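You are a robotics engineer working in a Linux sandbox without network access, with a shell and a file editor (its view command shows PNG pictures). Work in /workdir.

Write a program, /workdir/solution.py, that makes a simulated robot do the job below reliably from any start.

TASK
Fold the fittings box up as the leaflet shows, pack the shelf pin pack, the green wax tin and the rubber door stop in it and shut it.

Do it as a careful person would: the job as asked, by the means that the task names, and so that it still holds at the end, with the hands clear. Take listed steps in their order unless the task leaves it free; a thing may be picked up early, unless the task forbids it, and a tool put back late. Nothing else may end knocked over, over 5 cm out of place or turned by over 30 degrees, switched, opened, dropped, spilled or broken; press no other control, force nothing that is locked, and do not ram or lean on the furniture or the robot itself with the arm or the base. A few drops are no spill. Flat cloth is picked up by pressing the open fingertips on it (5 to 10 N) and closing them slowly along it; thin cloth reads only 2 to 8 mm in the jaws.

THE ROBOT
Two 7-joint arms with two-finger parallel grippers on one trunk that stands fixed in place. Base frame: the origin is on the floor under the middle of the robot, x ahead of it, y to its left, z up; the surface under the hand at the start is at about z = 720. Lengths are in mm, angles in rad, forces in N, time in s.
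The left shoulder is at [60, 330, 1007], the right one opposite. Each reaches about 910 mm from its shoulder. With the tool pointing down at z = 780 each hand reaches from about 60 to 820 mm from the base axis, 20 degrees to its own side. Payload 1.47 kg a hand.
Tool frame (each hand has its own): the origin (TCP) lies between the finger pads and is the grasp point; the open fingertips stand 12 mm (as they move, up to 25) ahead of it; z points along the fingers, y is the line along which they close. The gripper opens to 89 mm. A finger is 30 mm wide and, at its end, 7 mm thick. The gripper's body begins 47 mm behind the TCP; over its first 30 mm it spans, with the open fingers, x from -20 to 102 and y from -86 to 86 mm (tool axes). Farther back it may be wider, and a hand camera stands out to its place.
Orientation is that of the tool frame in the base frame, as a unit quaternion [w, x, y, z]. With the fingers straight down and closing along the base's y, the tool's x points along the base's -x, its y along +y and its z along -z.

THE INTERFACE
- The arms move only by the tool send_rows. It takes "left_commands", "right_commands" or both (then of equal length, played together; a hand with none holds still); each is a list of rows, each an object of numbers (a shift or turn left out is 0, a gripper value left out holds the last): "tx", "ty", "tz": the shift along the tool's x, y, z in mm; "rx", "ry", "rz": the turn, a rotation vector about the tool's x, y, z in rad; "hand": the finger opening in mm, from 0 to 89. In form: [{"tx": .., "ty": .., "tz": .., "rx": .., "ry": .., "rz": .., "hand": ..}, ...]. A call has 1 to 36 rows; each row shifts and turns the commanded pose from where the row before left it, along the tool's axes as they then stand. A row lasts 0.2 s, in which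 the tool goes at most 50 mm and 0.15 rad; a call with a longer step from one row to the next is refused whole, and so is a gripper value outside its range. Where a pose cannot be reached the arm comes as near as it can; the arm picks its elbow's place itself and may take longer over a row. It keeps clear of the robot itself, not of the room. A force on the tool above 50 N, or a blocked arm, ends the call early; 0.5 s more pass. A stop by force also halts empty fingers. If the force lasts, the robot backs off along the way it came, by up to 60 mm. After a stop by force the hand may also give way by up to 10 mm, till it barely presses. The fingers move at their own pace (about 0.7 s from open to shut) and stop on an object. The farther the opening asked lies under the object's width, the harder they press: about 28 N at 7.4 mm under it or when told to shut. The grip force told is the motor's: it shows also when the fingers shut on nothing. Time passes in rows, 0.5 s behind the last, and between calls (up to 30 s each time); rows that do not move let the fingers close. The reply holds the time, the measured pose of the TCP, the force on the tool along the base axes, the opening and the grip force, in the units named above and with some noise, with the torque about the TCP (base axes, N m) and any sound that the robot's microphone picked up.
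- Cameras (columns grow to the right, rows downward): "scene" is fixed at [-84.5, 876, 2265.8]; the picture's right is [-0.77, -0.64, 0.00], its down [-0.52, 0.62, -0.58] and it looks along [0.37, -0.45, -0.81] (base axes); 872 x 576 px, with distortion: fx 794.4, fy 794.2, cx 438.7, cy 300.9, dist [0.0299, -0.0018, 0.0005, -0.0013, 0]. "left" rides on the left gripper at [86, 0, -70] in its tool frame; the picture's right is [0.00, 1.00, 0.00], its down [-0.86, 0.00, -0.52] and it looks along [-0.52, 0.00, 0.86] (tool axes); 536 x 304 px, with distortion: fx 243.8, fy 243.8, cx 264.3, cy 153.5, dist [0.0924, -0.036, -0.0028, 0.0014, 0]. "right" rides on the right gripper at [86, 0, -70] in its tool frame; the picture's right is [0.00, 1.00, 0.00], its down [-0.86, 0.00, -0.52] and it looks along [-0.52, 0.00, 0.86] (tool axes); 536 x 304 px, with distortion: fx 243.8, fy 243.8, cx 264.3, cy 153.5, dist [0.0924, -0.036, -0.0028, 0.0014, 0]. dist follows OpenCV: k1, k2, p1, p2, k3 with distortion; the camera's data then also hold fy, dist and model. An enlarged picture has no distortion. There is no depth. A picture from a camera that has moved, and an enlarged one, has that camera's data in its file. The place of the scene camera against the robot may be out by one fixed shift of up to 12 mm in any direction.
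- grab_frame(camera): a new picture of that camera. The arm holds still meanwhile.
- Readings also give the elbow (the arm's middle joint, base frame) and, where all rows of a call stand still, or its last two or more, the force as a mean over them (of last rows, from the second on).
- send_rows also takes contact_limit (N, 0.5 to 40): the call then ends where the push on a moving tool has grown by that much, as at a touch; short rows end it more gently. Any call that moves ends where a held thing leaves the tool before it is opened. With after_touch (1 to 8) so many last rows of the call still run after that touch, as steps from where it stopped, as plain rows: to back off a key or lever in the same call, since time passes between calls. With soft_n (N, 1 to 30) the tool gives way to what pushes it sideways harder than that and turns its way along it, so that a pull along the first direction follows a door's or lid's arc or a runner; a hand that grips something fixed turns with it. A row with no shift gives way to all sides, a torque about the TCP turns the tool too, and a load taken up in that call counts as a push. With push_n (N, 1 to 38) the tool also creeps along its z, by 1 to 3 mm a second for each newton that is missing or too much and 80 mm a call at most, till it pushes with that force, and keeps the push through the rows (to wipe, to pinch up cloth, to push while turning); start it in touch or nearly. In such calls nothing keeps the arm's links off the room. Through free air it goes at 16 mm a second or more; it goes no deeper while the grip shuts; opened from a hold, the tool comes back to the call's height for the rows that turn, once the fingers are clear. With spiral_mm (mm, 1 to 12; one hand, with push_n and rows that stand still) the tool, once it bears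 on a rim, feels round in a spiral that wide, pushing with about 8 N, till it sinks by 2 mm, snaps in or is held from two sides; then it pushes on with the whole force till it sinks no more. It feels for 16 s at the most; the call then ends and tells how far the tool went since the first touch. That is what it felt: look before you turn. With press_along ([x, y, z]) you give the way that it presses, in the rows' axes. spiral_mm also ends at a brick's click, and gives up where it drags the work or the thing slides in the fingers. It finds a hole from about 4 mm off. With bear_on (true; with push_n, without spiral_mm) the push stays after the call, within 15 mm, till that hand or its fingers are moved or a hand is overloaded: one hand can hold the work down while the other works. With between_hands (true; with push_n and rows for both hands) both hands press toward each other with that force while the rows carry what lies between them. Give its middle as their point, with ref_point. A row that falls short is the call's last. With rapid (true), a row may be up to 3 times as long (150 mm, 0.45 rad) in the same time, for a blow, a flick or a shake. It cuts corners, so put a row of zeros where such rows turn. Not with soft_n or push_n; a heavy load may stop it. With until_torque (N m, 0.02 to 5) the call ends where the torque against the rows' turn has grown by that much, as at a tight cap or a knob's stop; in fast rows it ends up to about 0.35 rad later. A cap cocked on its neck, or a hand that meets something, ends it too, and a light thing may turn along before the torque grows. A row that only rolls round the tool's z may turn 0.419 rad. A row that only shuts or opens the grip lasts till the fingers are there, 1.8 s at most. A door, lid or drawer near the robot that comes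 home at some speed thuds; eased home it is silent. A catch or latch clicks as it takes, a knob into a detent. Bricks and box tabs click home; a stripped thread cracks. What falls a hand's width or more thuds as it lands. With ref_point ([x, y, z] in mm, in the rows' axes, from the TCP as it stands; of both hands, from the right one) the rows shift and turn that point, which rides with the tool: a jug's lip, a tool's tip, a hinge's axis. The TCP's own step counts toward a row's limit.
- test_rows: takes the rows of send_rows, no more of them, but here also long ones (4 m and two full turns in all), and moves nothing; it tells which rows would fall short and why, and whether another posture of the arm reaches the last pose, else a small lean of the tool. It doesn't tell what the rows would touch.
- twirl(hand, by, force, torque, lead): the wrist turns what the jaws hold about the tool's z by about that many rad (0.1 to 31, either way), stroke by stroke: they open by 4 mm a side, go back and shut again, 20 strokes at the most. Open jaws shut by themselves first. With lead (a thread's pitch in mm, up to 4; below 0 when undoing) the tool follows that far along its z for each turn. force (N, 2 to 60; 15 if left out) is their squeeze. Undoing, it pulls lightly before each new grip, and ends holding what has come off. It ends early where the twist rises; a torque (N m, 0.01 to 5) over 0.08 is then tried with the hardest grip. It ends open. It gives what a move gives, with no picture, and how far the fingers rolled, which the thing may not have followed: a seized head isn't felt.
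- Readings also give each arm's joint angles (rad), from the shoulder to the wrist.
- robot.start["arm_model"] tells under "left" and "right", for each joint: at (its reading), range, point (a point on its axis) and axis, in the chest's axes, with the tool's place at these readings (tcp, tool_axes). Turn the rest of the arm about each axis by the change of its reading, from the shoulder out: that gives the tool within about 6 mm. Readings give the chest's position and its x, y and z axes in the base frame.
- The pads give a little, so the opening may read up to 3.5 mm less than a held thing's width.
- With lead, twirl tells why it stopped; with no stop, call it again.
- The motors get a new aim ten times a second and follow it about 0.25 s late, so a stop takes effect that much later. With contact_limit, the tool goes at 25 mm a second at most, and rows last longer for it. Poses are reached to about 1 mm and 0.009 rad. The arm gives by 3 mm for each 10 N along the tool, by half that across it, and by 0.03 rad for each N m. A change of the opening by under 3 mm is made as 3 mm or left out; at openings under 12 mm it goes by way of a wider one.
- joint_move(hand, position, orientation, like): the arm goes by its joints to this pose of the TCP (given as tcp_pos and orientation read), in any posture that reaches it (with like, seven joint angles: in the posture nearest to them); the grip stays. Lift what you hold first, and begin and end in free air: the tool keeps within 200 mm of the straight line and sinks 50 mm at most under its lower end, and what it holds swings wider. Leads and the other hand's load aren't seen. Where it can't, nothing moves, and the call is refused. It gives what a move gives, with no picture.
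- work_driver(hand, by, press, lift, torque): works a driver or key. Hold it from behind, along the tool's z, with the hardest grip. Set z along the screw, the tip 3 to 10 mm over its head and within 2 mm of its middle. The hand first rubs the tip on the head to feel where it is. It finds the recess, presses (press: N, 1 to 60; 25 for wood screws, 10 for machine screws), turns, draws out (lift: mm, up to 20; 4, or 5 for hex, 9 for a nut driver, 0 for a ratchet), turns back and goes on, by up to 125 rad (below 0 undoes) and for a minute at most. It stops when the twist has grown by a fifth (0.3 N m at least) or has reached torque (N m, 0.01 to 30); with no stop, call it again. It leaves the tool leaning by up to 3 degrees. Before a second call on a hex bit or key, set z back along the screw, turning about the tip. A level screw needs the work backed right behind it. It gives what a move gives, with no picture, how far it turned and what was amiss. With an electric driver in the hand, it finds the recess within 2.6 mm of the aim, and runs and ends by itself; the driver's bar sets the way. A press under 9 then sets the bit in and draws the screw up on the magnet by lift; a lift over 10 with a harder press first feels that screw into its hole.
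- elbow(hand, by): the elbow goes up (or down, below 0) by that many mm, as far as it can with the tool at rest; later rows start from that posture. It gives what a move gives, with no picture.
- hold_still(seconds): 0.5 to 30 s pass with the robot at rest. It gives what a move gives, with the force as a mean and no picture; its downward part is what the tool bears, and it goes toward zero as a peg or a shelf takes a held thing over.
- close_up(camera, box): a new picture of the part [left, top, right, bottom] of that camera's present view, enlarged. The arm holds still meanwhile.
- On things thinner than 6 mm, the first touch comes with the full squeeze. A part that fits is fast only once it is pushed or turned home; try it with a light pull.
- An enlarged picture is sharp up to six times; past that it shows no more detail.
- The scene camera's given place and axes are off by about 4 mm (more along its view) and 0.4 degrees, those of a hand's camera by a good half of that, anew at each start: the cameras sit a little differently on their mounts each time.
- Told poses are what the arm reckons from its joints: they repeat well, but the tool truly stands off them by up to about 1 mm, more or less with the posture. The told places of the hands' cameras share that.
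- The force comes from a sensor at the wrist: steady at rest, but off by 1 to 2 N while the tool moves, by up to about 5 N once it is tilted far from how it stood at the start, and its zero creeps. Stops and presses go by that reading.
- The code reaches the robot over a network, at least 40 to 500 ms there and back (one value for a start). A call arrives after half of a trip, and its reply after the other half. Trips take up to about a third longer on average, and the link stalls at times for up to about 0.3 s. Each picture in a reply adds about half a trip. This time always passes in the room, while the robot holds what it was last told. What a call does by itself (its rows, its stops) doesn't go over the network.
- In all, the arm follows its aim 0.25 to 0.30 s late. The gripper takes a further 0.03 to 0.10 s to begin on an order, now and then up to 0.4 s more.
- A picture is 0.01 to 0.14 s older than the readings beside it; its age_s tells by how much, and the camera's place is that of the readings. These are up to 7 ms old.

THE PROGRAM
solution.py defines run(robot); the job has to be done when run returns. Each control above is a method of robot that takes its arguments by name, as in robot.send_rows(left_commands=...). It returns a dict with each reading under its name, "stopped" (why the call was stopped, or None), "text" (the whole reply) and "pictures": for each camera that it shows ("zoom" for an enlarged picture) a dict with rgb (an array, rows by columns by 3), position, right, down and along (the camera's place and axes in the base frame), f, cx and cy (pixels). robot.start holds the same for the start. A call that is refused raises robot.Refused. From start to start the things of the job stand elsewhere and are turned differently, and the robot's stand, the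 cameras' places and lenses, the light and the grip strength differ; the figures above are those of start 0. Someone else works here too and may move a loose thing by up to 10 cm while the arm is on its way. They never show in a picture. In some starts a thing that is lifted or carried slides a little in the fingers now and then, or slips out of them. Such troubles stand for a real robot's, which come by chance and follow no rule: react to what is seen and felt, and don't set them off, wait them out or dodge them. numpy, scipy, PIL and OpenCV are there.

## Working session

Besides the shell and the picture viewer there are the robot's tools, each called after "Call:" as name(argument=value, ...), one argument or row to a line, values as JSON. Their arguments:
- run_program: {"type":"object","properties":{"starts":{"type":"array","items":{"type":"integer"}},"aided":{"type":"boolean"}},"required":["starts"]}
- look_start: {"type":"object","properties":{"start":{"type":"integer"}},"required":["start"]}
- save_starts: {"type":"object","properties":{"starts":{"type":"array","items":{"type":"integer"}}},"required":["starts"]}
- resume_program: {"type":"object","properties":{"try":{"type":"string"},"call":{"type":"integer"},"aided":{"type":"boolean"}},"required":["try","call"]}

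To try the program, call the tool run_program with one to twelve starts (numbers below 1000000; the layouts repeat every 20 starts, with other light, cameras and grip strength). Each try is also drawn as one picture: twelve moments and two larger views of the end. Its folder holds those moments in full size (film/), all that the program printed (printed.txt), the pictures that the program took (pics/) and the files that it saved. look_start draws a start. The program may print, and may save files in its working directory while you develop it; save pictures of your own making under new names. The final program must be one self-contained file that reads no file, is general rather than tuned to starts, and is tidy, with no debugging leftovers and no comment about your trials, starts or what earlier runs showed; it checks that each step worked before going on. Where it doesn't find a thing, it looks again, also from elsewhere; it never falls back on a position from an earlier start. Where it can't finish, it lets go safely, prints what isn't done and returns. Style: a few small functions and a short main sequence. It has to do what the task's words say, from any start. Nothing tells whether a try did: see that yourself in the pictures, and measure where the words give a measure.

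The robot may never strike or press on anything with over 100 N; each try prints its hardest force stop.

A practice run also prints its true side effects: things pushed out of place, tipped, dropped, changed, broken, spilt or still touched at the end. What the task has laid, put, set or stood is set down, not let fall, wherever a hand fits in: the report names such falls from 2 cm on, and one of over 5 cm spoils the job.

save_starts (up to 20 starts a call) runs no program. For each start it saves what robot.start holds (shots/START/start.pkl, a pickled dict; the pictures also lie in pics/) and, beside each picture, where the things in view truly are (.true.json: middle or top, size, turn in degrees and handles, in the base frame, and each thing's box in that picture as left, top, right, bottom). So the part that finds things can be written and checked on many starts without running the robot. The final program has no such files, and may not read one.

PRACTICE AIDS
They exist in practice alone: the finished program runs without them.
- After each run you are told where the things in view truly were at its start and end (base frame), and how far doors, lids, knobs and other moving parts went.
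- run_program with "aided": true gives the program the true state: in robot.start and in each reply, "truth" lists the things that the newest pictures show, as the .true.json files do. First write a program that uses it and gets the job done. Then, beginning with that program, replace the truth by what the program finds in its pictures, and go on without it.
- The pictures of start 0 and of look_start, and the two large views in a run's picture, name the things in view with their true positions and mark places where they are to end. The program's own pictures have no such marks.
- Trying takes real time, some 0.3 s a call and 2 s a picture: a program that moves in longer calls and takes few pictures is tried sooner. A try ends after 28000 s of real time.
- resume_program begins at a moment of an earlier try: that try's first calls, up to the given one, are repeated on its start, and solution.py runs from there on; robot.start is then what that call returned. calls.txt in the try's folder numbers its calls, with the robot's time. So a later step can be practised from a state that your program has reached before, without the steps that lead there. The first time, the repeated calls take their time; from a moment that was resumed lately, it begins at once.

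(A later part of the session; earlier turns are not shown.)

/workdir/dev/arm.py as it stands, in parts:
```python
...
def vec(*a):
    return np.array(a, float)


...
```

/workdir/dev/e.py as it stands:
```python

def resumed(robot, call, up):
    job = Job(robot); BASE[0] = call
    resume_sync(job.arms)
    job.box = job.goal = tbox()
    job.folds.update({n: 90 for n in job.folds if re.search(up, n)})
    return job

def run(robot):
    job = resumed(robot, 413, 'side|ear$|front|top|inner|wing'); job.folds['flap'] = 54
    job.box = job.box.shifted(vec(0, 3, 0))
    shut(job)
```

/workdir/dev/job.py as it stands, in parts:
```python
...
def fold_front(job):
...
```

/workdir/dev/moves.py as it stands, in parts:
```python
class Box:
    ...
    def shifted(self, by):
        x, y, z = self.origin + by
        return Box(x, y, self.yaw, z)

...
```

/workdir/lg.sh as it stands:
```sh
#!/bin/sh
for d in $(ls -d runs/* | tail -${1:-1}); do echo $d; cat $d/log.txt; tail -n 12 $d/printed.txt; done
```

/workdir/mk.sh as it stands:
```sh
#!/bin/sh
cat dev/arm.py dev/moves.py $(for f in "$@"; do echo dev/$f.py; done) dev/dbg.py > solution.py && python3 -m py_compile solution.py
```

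Call:
resume_program(
  try="082_start24",
  call=413,
  aided=true,
)

```text
start 24: the program ran to its end; ended at 1104 s after 55 calls; force stops 0; side effects: none; picture: runs/084_start24/film.png
truly, at the start (base frame, mm): fittings box middle [555.0, -185.0, 722.0], turned 179.0 degrees; shelf pin pack middle [597.0, 177.0, 733.0], turned 134.0 degrees; fittings box inside top [555.0, -187.0, 723.0], turned 179.0 degrees; green wax tin middle [422.0, 172.0, 732.0], turned -60.0 degrees; rubber door stop middle [457.0, 62.0, 735.0], turned 137.0 degrees; watch cushion middle [433.0, 320.0, 737.0], turned -90.0 degrees; watch cushion middle [513.0, 320.0, 737.0], turned -90.0 degrees; watch cushion middle [593.0, 320.0, 737.0], turned -90.0 degrees; fittings box right side middle [431.0, -183.0, 722.0], turned to -0.0 degrees (shut 90.0, open 0.0); fittings box right back ear middle [430.0, -282.0, 722.0], turned to 0.0 degrees (shut 90.0, open 0.0); short divider middle [565.0, 390.0, 753.0], turned 0.0 degrees; fittings box inner wall middle [558.0, -35.0, 722.0], turned to 0.0 degrees (shut 90.0, open 0.0); fittings box right front ear middle [433.0, -81.0, 722.0], turned to -0.0 degrees (shut 90.0, open 0.0); short divider middle [565.0, 420.0, 753.0], turned 0.0 degrees; ring pad middle [673.0, 320.0, 735.0], turned -90.0 degrees; fittings box back wall middle [554.0, -284.0, 722.0], turned to -0.1 degrees (shut 90.0, open 0.0)
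truly, at the end (base frame, mm): fittings box middle [543.0, -13.0, 721.0], turned -180.0 degrees; shelf pin pack middle [583.0, -7.0, 736.0], turned 91.0 degrees; fittings box inside top [543.0, -14.0, 723.0], turned -180.0 degrees; green wax tin middle [500.0, 16.0, 735.0], turned -125.0 degrees; rubber door stop middle [501.0, -40.0, 738.0], turned 115.0 degrees; watch cushion middle [433.0, 320.0, 737.0], turned -90.0 degrees; fittings box wall top middle [543.0, 61.0, 766.0], turned to 93.3 degrees (shut 90.0, open 0.0); fittings box right front ear middle [470.0, 60.0, 744.0], turned to 89.6 degrees (shut 90.0, open 0.0); watch cushion middle [513.0, 320.0, 737.0], turned -90.0 degrees; fittings box front wall middle [543.0, 64.0, 744.0], turned to 89.4 degrees (shut 90.0, open 0.0); fittings box inner wall middle [543.0, 57.0, 744.0], turned to 85.8 degrees (shut 90.0, open 0.0); watch cushion middle [593.0, 320.0, 737.0], turned -90.0 degrees; fittings box right side middle [442.0, -13.0, 744.0], turned to 90.6 degrees (shut 90.0, open 0.0); short divider middle [565.0, 390.0, 753.0], turned 0.0 degrees; fittings box right lid wing middle [446.0, -17.0, 748.0], turned to 89.5 degrees (shut 90.0, open 0.0); fittings box left front ear middle [615.0, 61.0, 744.0], turned to 89.6 degrees (shut 90.0, open 0.0)
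truly, parts that move: fittings box right side turns from 90 (shut) to 0 (open) degrees: -0 at the start, -0 to 161.3 on the way, 90.6 at the end; fittings box right back ear turns from 90 (shut) to 0 (open) degrees: 0 at the start, -78.9 to 169.7 on the way, 89.4 at the end; fittings box inner wall turns from 90 (shut) to 0 (open) degrees: 0 at the start, 0 to 101.5 on the way, 85.8 at the end; fittings box right front ear turns from 90 (shut) to 0 (open) degrees: -0 at the start, -78.9 to 170.3 on the way, 89.6 at the end; fittings box back wall turns from 90 (shut) to 0 (open) degrees: -0.1 at the start, -0.2 to 90.6 on the way, 87.2 at the end; fittings box right lid wing turns from 90 (shut) to 0 (open) degrees: 0 at the start, 0 to 172 on the way, 89.5 at the end; fittings box lid turns from 90 (shut) to 0 (open) degrees: 0.1 at the start, -0.7 to 93.7 on the way, 93.7 at the end; fittings box lid flap turns from 90 (shut) to 0 (open) degrees: -0 at the start, -0 to 106.4 on the way, 85.9 at the end
```

```bash
cd /workdir; ./lg.sh | grep -v "travel:\|stand_by" | cut -c1-190 | head -60
```

```text
runs/084_start24
[417] hold:286<action:1104 L(-39,-74,58.7) F(-1,-0,0)   
[418] hold:287<action:1104 L(-39,-74,48.2) F(-0,-0,8)   
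[419] press:279<hold:288 L(-39,-73,47.9) F(2,-2,26)  front_wall=90 
[420] press:279<hold:288 L(-39,-74,47.8) F(1,-1,27)  front_wall=90 
[424] crease_back_wall:549<action:1106 L(-39,-74,47.7) F(1,-2,28) R(97,175,18.3) F(-0,-3,-0) w40.4   
[425] crease_back_wall:550<action:1106 L(-39,-74,47.7) F(1,-2,28) R(97,174,17.4) F(1,2,0) w3.2  Rlid_wing=90 
[426] crease_back_wall:551<action:1106 L(-39,-75,47.9) F(1,-2,28) R(98,59,102.3) F(1,9,-1) w2.8  front_wall=90 box=(544,-23,723,180,1) stop=(501,-49,740,114,1) 
[427] crease_back_wall:552<action:1106 L(-39,-75,47.9) F(1,-2,28) R(97,130,257.7) F(0,3,0) w40.0  back_wall=34 front_wall=89 box=(544,-23,721,180,0) stop=(501,-49,738,114,0) 
[431] swing_lid:578<action:1107 L(-39,-75,47.8) F(1,-2,28) R(1,262,57.9) F(0,0,0)   
[432] swing_lid:579<action:1107 L(-39,-75,47.8) F(1,-2,27) R(1,234,46.3) F(0,1,0)   
[433] swing_lid:580<action:1107 L(-39,-75,47.8) F(1,-2,27) R(0,79,166.1) F(0,0,-0)  back_wall=86 lid=6 
[434] swing_lid:581<action:1107 L(-39,-75,47.8) F(0,-2,28) R(-0,69,84.1) F(-1,1,1) w85.6  back_wall=91 Lback_ear=90 lid=31 
[435] release:293<swing_lid:582 L(-40,-76,60.7) F(-0,-0,0)   
[436] swing_lid:583<action:1107 L(-0,-133,80.5) F(-0,-0,0)   
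[437] swing_lid:584<action:1107 R(-1,46,57.0) F(1,1,2) w83.2  lid=66 box=(543,-17,721,180,0) pack=(583,-12,736,91,0) tin=(500,11,735,235,0) stop=(501,-44,738,115,0) 
[438] tuck_flap:596<action:1108 L(0,-92,113.6) F(-0,-0,-0)   
[439] tuck_flap:597<action:1108 L(-0,-59,79.4) F(-0,-7,1) R(-2,44,56.2) F(1,6,2) w82.4  back_wall=85 Lback_ear=89 lid=74 lid_flap=102 Rback_ear=89 box=(543,-21,721,180,0) pack=(583,-15,736,9
[440] tuck_flap:598<action:1108 L(0,-67,60.5) F(-1,-4,1) R(-2,43,51.3) F(1,3,0) w80.0  back_wall=86 lid=81 lid_flap=91 pack=(583,-17,736,91,0) tin=(500,6,735,235,0) STOP stopped in row 10 (r
[441] tuck_flap:598<action:1108 L(1,-66,59.7) F(-1,-6,2) R(-1,42,51.1) F(1,6,1) w80.4  lid_flap=96 box=(544,-24,721,180,0) stop=(502,-51,738,115,0) 
[442] tuck_flap:598<action:1108 L(1,-66,59.5) F(-1,-6,1) R(-1,41,51.1) F(0,9,1) w81.6  back_wall=86 lid_flap=97 
[443] tuck_flap:598<action:1108 L(0,-68,51.2) F(-1,-6,0) R(-2,41,48.0) F(1,7,4) w80.4  lid=86 lid_flap=91 box=(543,-21,721,180,0) pack=(583,-15,736,91,0) tin=(500,8,735,235,0) stop=(501,-48,
[444] tuck_flap:599<action:1108 L(1,-78,54.9) F(-1,-0,-0)  lid=88 lid_flap=90 box=(543,-13,721,180,0) pack=(583,-7,736,91,0) tin=(500,16,735,235,0) stop=(501,-40,738,115,0) STOP stopped in r
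[445] tuck_flap:599<action:1108 R(0,47,46.7) F(0,2,0) w79.2   
[446] tuck_flap:599<action:1108 L(1,-82,55.9) F(-1,0,0)   
[447] tuck_flap:599<action:1108 L(0,-96,57.2) F(-1,-0,-0)   
[448] tuck_flap:600<action:1108 R(0,47,45.2) F(1,2,3) w79.6  lid=90 lid_flap=89 
[449] tuck_flap:601<action:1108 R(0,50,124.4) F(-0,2,-0) w84.4   
[456] press_lid:608<action:1114 R(-0,-32,46.3) F(0,2,2)  lid=94 lid_flap=86 
[457] release:293<press_lid:609 R(-1,-31,115.7) F(0,3,0)   
[458] done:1117<shut:1125   
[461] look:784<done:1118 grab_frame  
   fit 0.55 err [-4.  2.] 0.1 back_wall:85/87 lid:90/94 flap:90/86
[466] look:784<done:1120 grab_frame  
   fit 0.55 err [-1.   0.8] 0.1 back_wall:87/87 lid:90/94
```

```bash
cd /workdir; sed -i 's/vec(0, 3, 0)/vec(3, -4, 0)/' dev/e.py; ./mk.sh see job e
```

```text
(no output)
```

Call:
resume_program(
  try="082_start24",
  call=413,
  aided=true,
)

```text
start 24: the program ran to its end; ended at 1103 s after 55 calls; force stops 0; side effects: none; picture: runs/085_start24/film.png
truly, at the start (base frame, mm): fittings box middle [555.0, -185.0, 722.0], turned 179.0 degrees; shelf pin pack middle [597.0, 177.0, 733.0], turned 134.0 degrees; fittings box inside top [555.0, -187.0, 723.0], turned 179.0 degrees; green wax tin middle [422.0, 172.0, 732.0], turned -60.0 degrees; rubber door stop middle [457.0, 62.0, 735.0], turned 137.0 degrees; watch cushion middle [433.0, 320.0, 737.0], turned -90.0 degrees; watch cushion middle [513.0, 320.0, 737.0], turned -90.0 degrees; watch cushion middle [593.0, 320.0, 737.0], turned -90.0 degrees; fittings box right side middle [431.0, -183.0, 722.0], turned to -0.0 degrees (shut 90.0, open 0.0); fittings box right back ear middle [430.0, -282.0, 722.0], turned to 0.0 degrees (shut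 90.0, open 0.0); short divider middle [565.0, 390.0, 753.0], turned 0.0 degrees; fittings box inner wall middle [558.0, -35.0, 722.0], turned to 0.0 degrees (shut 90.0, open 0.0); fittings box right front ear middle [433.0, -81.0, 722.0], turned to -0.0 degrees (shut 90.0, open 0.0); short divider middle [565.0, 420.0, 753.0], turned 0.0 degrees; ring pad middle [673.0, 320.0, 735.0], turned -90.0 degrees; fittings box back wall middle [554.0, -284.0, 722.0], turned to -0.1 degrees (shut 90.0, open 0.0)
truly, at the end (base frame, mm): fittings box middle [544.0, -20.0, 721.0], turned -180.0 degrees; green wax tin middle [500.0, 9.0, 735.0], turned -125.0 degrees; rubber door stop middle [502.0, -47.0, 738.0], turned 115.0 degrees; watch cushion middle [433.0, 320.0, 737.0], turned -90.0 degrees; watch cushion middle [513.0, 320.0, 737.0], turned -90.0 degrees; fittings box wall top middle [543.0, 53.0, 766.0], turned to 94.5 degrees (shut 90.0, open 0.0); fittings box front wall middle [543.0, 57.0, 744.0], turned to 89.4 degrees (shut 90.0, open 0.0); fittings box inner wall middle [543.0, 49.0, 744.0], turned to 84.6 degrees (shut 90.0, open 0.0); short divider middle [565.0, 390.0, 753.0], turned 0.0 degrees; fittings box right side middle [442.0, -20.0, 744.0], turned to 90.6 degrees (shut 90.0, open 0.0); fittings box right lid wing middle [447.0, -25.0, 748.0], turned to 91.0 degrees (shut 90.0, open 0.0); fittings box lid middle [544.0, -27.0, 765.0], turned to 94.0 degrees (shut 90.0, open 0.0); short divider middle [565.0, 420.0, 753.0], turned 0.0 degrees; short divider middle [565.0, 450.0, 753.0], turned 0.0 degrees; fittings box right back ear middle [468.0, -94.0, 744.0], turned to 89.4 degrees (shut 90.0, open 0.0); long divider middle [565.0, 480.0,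 753.0], turned 0.0 degrees
truly, parts that move: fittings box right side turns from 90 (shut) to 0 (open) degrees: -0 at the start, -0 to 90.6 on the way, 90.6 at the end; fittings box right back ear turns from 90 (shut) to 0 (open) degrees: 0 at the start, 0 to 91.5 on the way, 89.4 at the end; fittings box inner wall turns from 90 (shut) to 0 (open) degrees: 0 at the start, 0 to 85.9 on the way, 84.6 at the end; fittings box right front ear turns from 90 (shut) to 0 (open) degrees: -0 at the start, -0 to -0 on the way, -0 at the end; fittings box back wall turns from 90 (shut) to 0 (open) degrees: -0.1 at the start, -0.1 to 90.6 on the way, 87.3 at the end; fittings box wall top turns from 90 (shut) to 0 (open) degrees: 93.2 at the start, 93.2 to 94.5 on the way, 94.5 at the end; fittings box front wall turns from 90 (shut) to 0 (open) degrees: 89.4 at the start, 89.4 to 90.2 on the way, 89.4 at the end; fittings box left side turns from 90 (shut) to 0 (open) degrees: 90.9 at the start, 90.9 to 90.9 on the way, 90.9 at the end
```

```bash
cd /workdir; ./lg.sh | grep -v "travel:\|stand_by" | cut -c1-190 | head -60; python3 - <<'E'
s=open('dev/e.py').read()
s=s[:s.index('def run')]+'''def run(robot):
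    job = resumed(robot, 218, 'side|ear$')
    job.box = job.box.shifted(vec(2, 1, 0))
    fold_front(job)
'''
open('dev/e.py','w').write(s)
E
./mk.sh see job e
```

```text
runs/085_start24
[417] hold:286<action:1104 L(-43,-66,58.6) F(-1,-0,0)   
[418] hold:287<action:1104 L(-43,-66,48.7) F(1,0,10)   
[419] press:279<hold:288 L(-43,-66,47.7) F(-1,1,23)  front_wall=90 inner_wall=85 wall_top=94 
[420] press:279<hold:288 L(-43,-66,47.5) F(-0,-0,28)   
[424] crease_back_wall:549<action:1106 L(-43,-66,47.5) F(-0,0,28) R(95,180,17.6) F(-0,-3,-0) w40.4   
[425] crease_back_wall:550<action:1106 L(-42,-66,47.5) F(-0,-0,28) R(96,181,17.5) F(3,2,0) w3.2  Rlid_wing=91 
[426] crease_back_wall:551<action:1106 L(-43,-65,47.5) F(-1,-0,26) R(97,63,105.0) F(5,9,3) w3.2  back_wall=86 lid=4 box=(545,-23,721,181,0) pack=(585,-18,736,91,0) tin=(502,5,735,235,0) stop
[427] crease_back_wall:552<action:1106 L(-43,-65,47.6) F(-1,-1,27) R(97,136,259.2) F(0,3,0) w40.0  back_wall=33 lid=-0 
[431] swing_lid:578<action:1107 L(-43,-65,47.6) F(-1,-1,27) R(3,269,57.2) F(-0,1,1)   
[432] swing_lid:579<action:1107 L(-43,-65,47.6) F(-1,-1,27) R(2,241,45.8) F(-0,1,-0)   
[433] swing_lid:580<action:1107 L(-43,-65,47.6) F(-1,-1,27) R(-0,87,166.4) F(0,0,-1)  back_wall=83 lid=7 
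[434] swing_lid:581<action:1107 L(-43,-65,47.6) F(-1,-1,27) R(0,76,84.4) F(1,1,2) w84.8  back_wall=91 Lback_ear=90 lid=26 
[435] release:293<swing_lid:582 L(-43,-66,60.2) F(-0,-0,0)  front_wall=89 
[436] swing_lid:583<action:1107 L(-3,-126,81.1) F(-0,0,-0)   
[437] swing_lid:584<action:1107 R(-1,50,57.7) F(0,1,3) w82.4  lid=64 box=(545,-19,721,181,0) pack=(585,-14,736,91,0) tin=(502,8,735,235,0) stop=(503,-47,738,115,0) 
[438] tuck_flap:596<action:1108 L(-3,-87,113.3) F(-0,-0,-0)   
[439] tuck_flap:597<action:1108 L(-1,-58,78.0) F(-1,-7,-1) R(-3,46,56.6) F(3,10,2) w78.8  back_wall=85 Lback_ear=89 lid=73 lid_flap=108 Rback_ear=89 box=(545,-27,721,180,0) pack=(585,-21,736
[440] tuck_flap:598<action:1108 L(-1,-65,61.3) F(-0,-4,1) R(-3,44,52.3) F(1,3,0) w79.6  back_wall=86 lid=80 lid_flap=96 STOP stopped in row 9 (right hand): the held thing left the tool; the 
[441] tuck_flap:598<action:1108 L(-1,-65,60.0) F(-1,-5,1) R(-3,43,52.1) F(1,5,0) w80.0  lid_flap=99 box=(545,-29,721,180,0) pack=(585,-23,736,91,0) tin=(502,0,735,235,0) stop=(503,-56,738,11
[442] tuck_flap:598<action:1108 L(-1,-65,59.6) F(-1,-6,1) R(-3,43,52.3) F(-0,8,2) w80.8  lid_flap=100 
[443] tuck_flap:598<action:1108 L(-2,-68,51.0) F(-1,-5,-0) R(-4,41,49.1) F(1,7,3) w81.2  back_wall=87 lid=84 lid_flap=93 
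[444] tuck_flap:599<action:1108 L(-1,-76,54.9) F(-0,-0,0)  back_wall=87 lid=88 lid_flap=90 box=(544,-20,721,180,0) pack=(584,-14,736,91,0) tin=(501,9,735,235,0) stop=(502,-47,738,115,0) STOP
[445] tuck_flap:599<action:1108 R(-1,46,46.3) F(1,2,1) w79.2   
[446] tuck_flap:599<action:1108 L(-2,-82,55.8) F(-0,-0,-0)   
[447] tuck_flap:599<action:1108 L(-2,-97,57.6) F(-1,0,-0)   
[448] tuck_flap:600<action:1108 R(-2,47,45.4) F(1,2,3) w79.6  lid=90 lid_flap=89 
[449] tuck_flap:601<action:1108 R(-2,50,123.7) F(1,2,-0) w84.8   
[456] press_lid:608<action:1114 R(-2,-33,45.6) F(0,2,1)  lid=94 lid_flap=86 
[457] release:293<press_lid:609 R(-2,-33,116.1) F(0,2,0)   
[458] done:1117<shut:1125   
[461] look:784<done:1118 grab_frame  
   fit 0.55 err [-4.   1.8] 0.0 back_wall:84/87 lid:90/94 flap:90/86
[466] look:784<done:1120 grab_frame  
   fit 0.55 err [-1.4  0.2] 0.5 back_wall:87/87 lid:89/94
```

Call:
resume_program(
  try="082_start35",
  call=218,
  aided=true,
)

```text
start 35: the program ran to its end; ended at 671 s after 55 calls; force stops 0; side effects: none; picture: runs/086_start35/film.png
truly, at the start (base frame, mm): fittings box middle [592.0, -46.0, 722.0], turned -167.0 degrees; shelf pin pack middle [488.0, 175.0, 733.0], turned 3.0 degrees; fittings box inside top [593.0, -48.0, 723.0], turned -167.0 degrees; green wax tin middle [695.0, 179.0, 732.0], turned -108.0 degrees; rubber door stop middle [739.0, 299.0, 735.0], turned 87.0 degrees; fittings box right side middle [471.0, -75.0, 722.0], turned to -0.0 degrees (shut 90.0, open 0.0); fittings box inner wall middle [558.0, 100.0, 722.0], turned to 0.0 degrees (shut 90.0, open 0.0); fittings box right back ear middle [494.0, -171.0, 722.0], turned to 0.0 degrees (shut 90.0, open 0.0); watch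 cushion middle [483.0, 420.0, 737.0], turned -90.0 degrees; fittings box right front ear middle [448.0, 24.0, 722.0], turned to -0.0 degrees (shut 90.0, open 0.0); fittings box wall top middle [564.0, 75.0, 722.0], turned to 0.0 degrees (shut 90.0, open 0.0); watch cushion middle [563.0, 420.0, 737.0], turned -90.0 degrees; fittings box front wall middle [569.0, 50.0, 722.0], turned to -0.0 degrees (shut 90.0, open 0.0); fittings box back wall middle [615.0, -143.0, 722.0], turned to -0.1 degrees (shut 90.0, open 0.0); fittings box right lid wing middle [526.0, -264.0, 721.0], turned to 0.0 degrees (shut 90.0, open 0.0); watch cushion middle [643.0, 420.0, 737.0], turned -90.0 degrees
truly, at the end (base frame, mm): fittings box middle [552.0, -177.0, 722.0], turned -178.0 degrees; shelf pin pack middle [488.0, 175.0, 733.0], turned 3.0 degrees; green wax tin middle [695.0, 179.0, 732.0], turned -108.0 degrees; rubber door stop middle [739.0, 299.0, 735.0], turned 87.0 degrees; fittings box right lid wing middle [446.0, -378.0, 722.0], turned to 0.1 degrees (shut 90.0, open 0.0); fittings box lid middle [560.0, -370.0, 721.0], turned to 0.1 degrees (shut 90.0, open 0.0); fittings box lid flap middle [563.0, -460.0, 722.0], turned to 0.0 degrees (shut 90.0, open 0.0); fittings box right back ear middle [479.0, -250.0, 743.0], turned to 98.3 degrees (shut 90.0, open 0.0); fittings box back wall middle [556.0, -276.0, 722.0], turned to -0.1 degrees (shut 90.0, open 0.0); fittings box right side middle [451.0, -181.0, 744.0], turned to 91.3 degrees (shut 90.0, open 0.0); watch cushion middle [483.0, 420.0, 737.0], turned -90.0 degrees; fittings box left lid wing middle [674.0, -368.0, 722.0], turned to 0.1 degrees (shut 90.0, open 0.0); fittings box left back ear middle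 [631.0, -247.0, 744.0], turned to 90.2 degrees (shut 90.0, open 0.0); watch cushion middle [563.0, 420.0, 737.0], turned -90.0 degrees; watch cushion middle [643.0, 420.0, 737.0], turned -90.0 degrees; fittings box wall top middle [549.0, -104.0, 766.0], turned to 91.7 degrees (shut 90.0, open 0.0)
truly, parts that move: fittings box right side turns from 90 (shut) to 0 (open) degrees: -0 at the start, -0 to 161.3 on the way, 91.3 at the end; fittings box inner wall turns from 90 (shut) to 0 (open) degrees: 0 at the start, 0 to 109 on the way, 87.4 at the end; fittings box right back ear turns from 90 (shut) to 0 (open) degrees: 0 at the start, -78.9 to 169 on the way, 98.3 at the end; fittings box right front ear turns from 90 (shut) to 0 (open) degrees: -0 at the start, -78.9 to 171.1 on the way, 89.6 at the end; fittings box wall top turns from 90 (shut) to 0 (open) degrees: 0 at the start, -0.2 to 97 on the way, 91.7 at the end; fittings box front wall turns from 90 (shut) to 0 (open) degrees: -0 at the start, -0.4 to 90.3 on the way, 89.4 at the end; fittings box back wall turns from 90 (shut) to 0 (open) degrees: -0.1 at the start, -0.3 to 0.1 on the way, -0.1 at the end; fittings box right lid wing turns from 90 (shut) to 0 (open) degrees: 0 at the start, 0 to 0.1 on the way, 0.1 at the end
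```

```bash
cd /workdir; ./lg.sh | grep -v "travel:\|stand_by" | cut -c1-190 | head -70
```

```text
runs/086_start35
[222] hold:286<action:1038 R(-2,44,12.8) F(-0,-0,0)   
[223] hold:287<action:1038 R(-2,44,3.8) F(-1,1,10)   
[224] press:279<hold:288 R(-2,44,3.4) F(0,1,28)   
[225] press:279<hold:288 R(-2,44,3.4) F(1,2,30)   
[229] action:1041<fold_front:1056 L(-2,-185,5.1) F(-0,0,1) R(-2,44,3.4) F(-0,1,29)   
[230] action:1041<fold_front:1056 L(-2,-184,0.4) F(0,-1,3) R(-2,44,3.4) F(-0,1,29)   
[231] action:1041<fold_front:1056 L(-2,-178,0.3) F(1,-6,6) R(-2,44,3.4) F(-1,1,29)   
[232] action:1041<fold_front:1056 L(-1,-177,0.3) F(-1,-13,3) R(-2,44,3.3) F(1,8,31)   
[233] action:1041<fold_front:1056 L(-1,-177,0.3) F(1,-17,5) R(-2,44,3.3) F(1,8,31)   
[234] action:1044<fold_front:1056 L(-1,-165,30.7) F(0,-14,6) R(-2,45,3.3) F(1,8,31)  inner_wall=18 wall_top=22 
[235] action:1044<fold_front:1056 L(-2,-140,44.5) F(2,-6,11) R(-2,45,3.4) F(1,2,30)  inner_wall=63 wall_top=18 
[236] action:1044<fold_front:1056 L(-1,-186,14.8) F(-0,-0,-0) R(-2,45,3.4) F(1,2,30)  inner_wall=28 wall_top=7 
[237] raise_front:457<action:1046 L(-26,-183,6.0) F(-1,-0,-1) R(-2,45,3.4) F(1,2,30)   
[238] raise_front:458<action:1046 L(-26,-80,57.7) F(-0,-2,-0) R(-2,45,3.4) F(1,2,30)  front_wall=84 inner_wall=35 wall_top=12 
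[239] raise_front:459<action:1046 L(-26,-73,61.4) F(-0,-1,3) R(-2,45,3.4) F(1,2,30)  front_wall=90 
[240] raise_front:460<action:1046 L(-26,-73,48.2) F(1,-3,27) R(-2,45,3.4) F(0,2,29)  front_wall=81 inner_wall=37 wall_top=82 
[241] raise_front:462<action:1046 L(-26,-74,47.9) F(-0,0,26) R(-2,45,3.4) F(0,2,29)  inner_wall=31 Lfront_ear=89 wall_top=85 
[242] crease_inner_wall:472<action:1047 L(-26,-51,33.7) F(-1,2,7) R(-2,45,3.4) F(1,2,30)  front_wall=86 inner_wall=54 Rfront_ear=90 wall_top=81 
[243] crease_inner_wall:472<action:1047 L(-26,-48,23.5) F(-1,4,6) R(-2,45,3.4) F(1,2,30)  front_wall=88 wall_top=97 
[244] crease_inner_wall:473<action:1047 L(-27,-87,97.9) F(-1,-0,-0) w84.8 R(-2,45,3.4) F(1,2,30)  front_wall=51 inner_wall=30 wall_top=50 
[245] roll_front:496<action:1051 L(-26,-84,57.1) F(-1,-1,-1) w84.8 R(-2,44,3.4) F(1,2,30)   
[246] roll_front:497<action:1051 L(-27,-47,54.3) F(-2,-6,2) w86.0 R(-2,44,3.4) F(1,1,30)  front_wall=90 Lfront_ear=90 
[247] roll_front:498<action:1051 L(-27,-59,32.8) F(-1,-2,1) w44.0 R(-2,44,4.7) F(1,1,4)  front_wall=89 inner_wall=36 Rfront_ear=91 wall_top=66 STOP stopped in row 17 (left hand): the held th
[248] roll_front:498<action:1051 R(-2,44,3.2) F(3,3,33)   
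[249] roll_front:498<action:1051 L(-27,-58,30.8) F(-1,-3,3) w44.0 R(-2,44,3.2) F(4,2,33)  inner_wall=37 wall_top=68 
[250] roll_front:498<action:1051 L(-27,-62,23.8) F(-1,-4,3) w33.2 R(-2,44,3.2) F(4,3,33)  front_wall=88 inner_wall=46 wall_top=84 
[251] roll_front:500<action:1051 L(-26,-72,22.8) F(3,-0,4) w13.2 R(-2,44,3.3) F(1,2,32)  front_wall=89 inner_wall=98 Rfront_ear=90 wall_top=73 
[252] pinch_front:510<action:1052 L(-27,-74,8.4) F(1,1,3) w9.2 R(-3,44,3.3) F(1,2,32)  front_wall=90 inner_wall=109 wall_top=71 
[253] release:293<press_tabs_home:518 L(-27,-74,8.3) F(1,-1,5) w9.2 R(-1,44,114.4) F(-0,0,-0)  box=(552,-178,722,182,0) 
[257] hold:286<press_tabs_home:519 L(-27,-73,8.2) F(0,-0,4) w9.2 R(72,-74,59.0) F(-0,-0,0)   
[258] hold:287<press_tabs_home:519 L(-27,-73,8.1) F(-2,1,2) w9.2 R(72,-73,50.6) F(-1,0,8)  wall_top=73 
[259] press:279<hold:288 L(-27,-73,8.1) F(-3,1,2) w9.2 R(72,-73,50.3) F(2,0,15)  inner_wall=107 
[260] press:279<press_tabs_home:521 L(-27,-73,7.2) F(-4,2,0) w9.2 R(72,-73,49.3) F(3,0,31)  inner_wall=100 wall_top=80 
   >> heard: click, click
[261] press:279<press_tabs_home:521 L(-27,-74,7.2) F(-4,2,0) w9.2 R(72,-73,49.2) F(1,0,33)   
[262] press_tabs_home:522<action:1053 L(-25,-74,7.8) F(-1,-0,0) w30.4 R(72,-72,48.3) F(0,0,31)  inner_wall=88 wall_top=91 
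[263] press:279<press_tabs_home:523 R(72,-73,48.2) F(1,0,34)  inner_wall=88 wall_top=92 
[264] press_tabs_home:528<action:1053 L(-25,-74,110.6) F(-0,-0,0) w30.4 R(72,-73,48.2) F(1,1,34)   
[265] release:293<press_tabs_home:529 R(72,-72,115.7) F(0,0,-0)   
[271] look:784<fold_front:1056 grab_frame  
   fit 0.64 err [2.  0.6] 0.3 front_wall:90/89 wall_top:90/92 inner_wall:90/87
```

```bash
cd /workdir && ls && ls dev && cat mk.sh && wc -l dev/arm.py dev/moves.py dev/see.py dev/job.py dev/dbg.py
```

```text
__pycache__
dev
lg.sh
mk.sh
pics
runs
shots
show.sh
sm.py
solution.py
start0
view
arm.py
arm_080.py
col.py
dbg.py
e.py
j1.py
job.py
job_074.py
job_080.py
job_082.py
job_old.py
kin.py
lay.py
moves.py
moves_074.py
moves_080.py
moves_082.py
off.py
old
see.py
see_082.py
sheet.py
t1.py
t10.py
t11.py
t2.py
t3.py
t4.py
t5.py
t6.py
t7.py
t8.py
t9.py
vis.py
#!/bin/sh
cat dev/arm.py dev/moves.py $(for f in "$@"; do echo dev/$f.py; done) dev/dbg.py > solution.py && python3 -m py_compile solution.py
  230 dev/arm.py
  379 dev/moves.py
  144 dev/see.py
  395 dev/job.py
   71 dev/dbg.py
 1219 total
```

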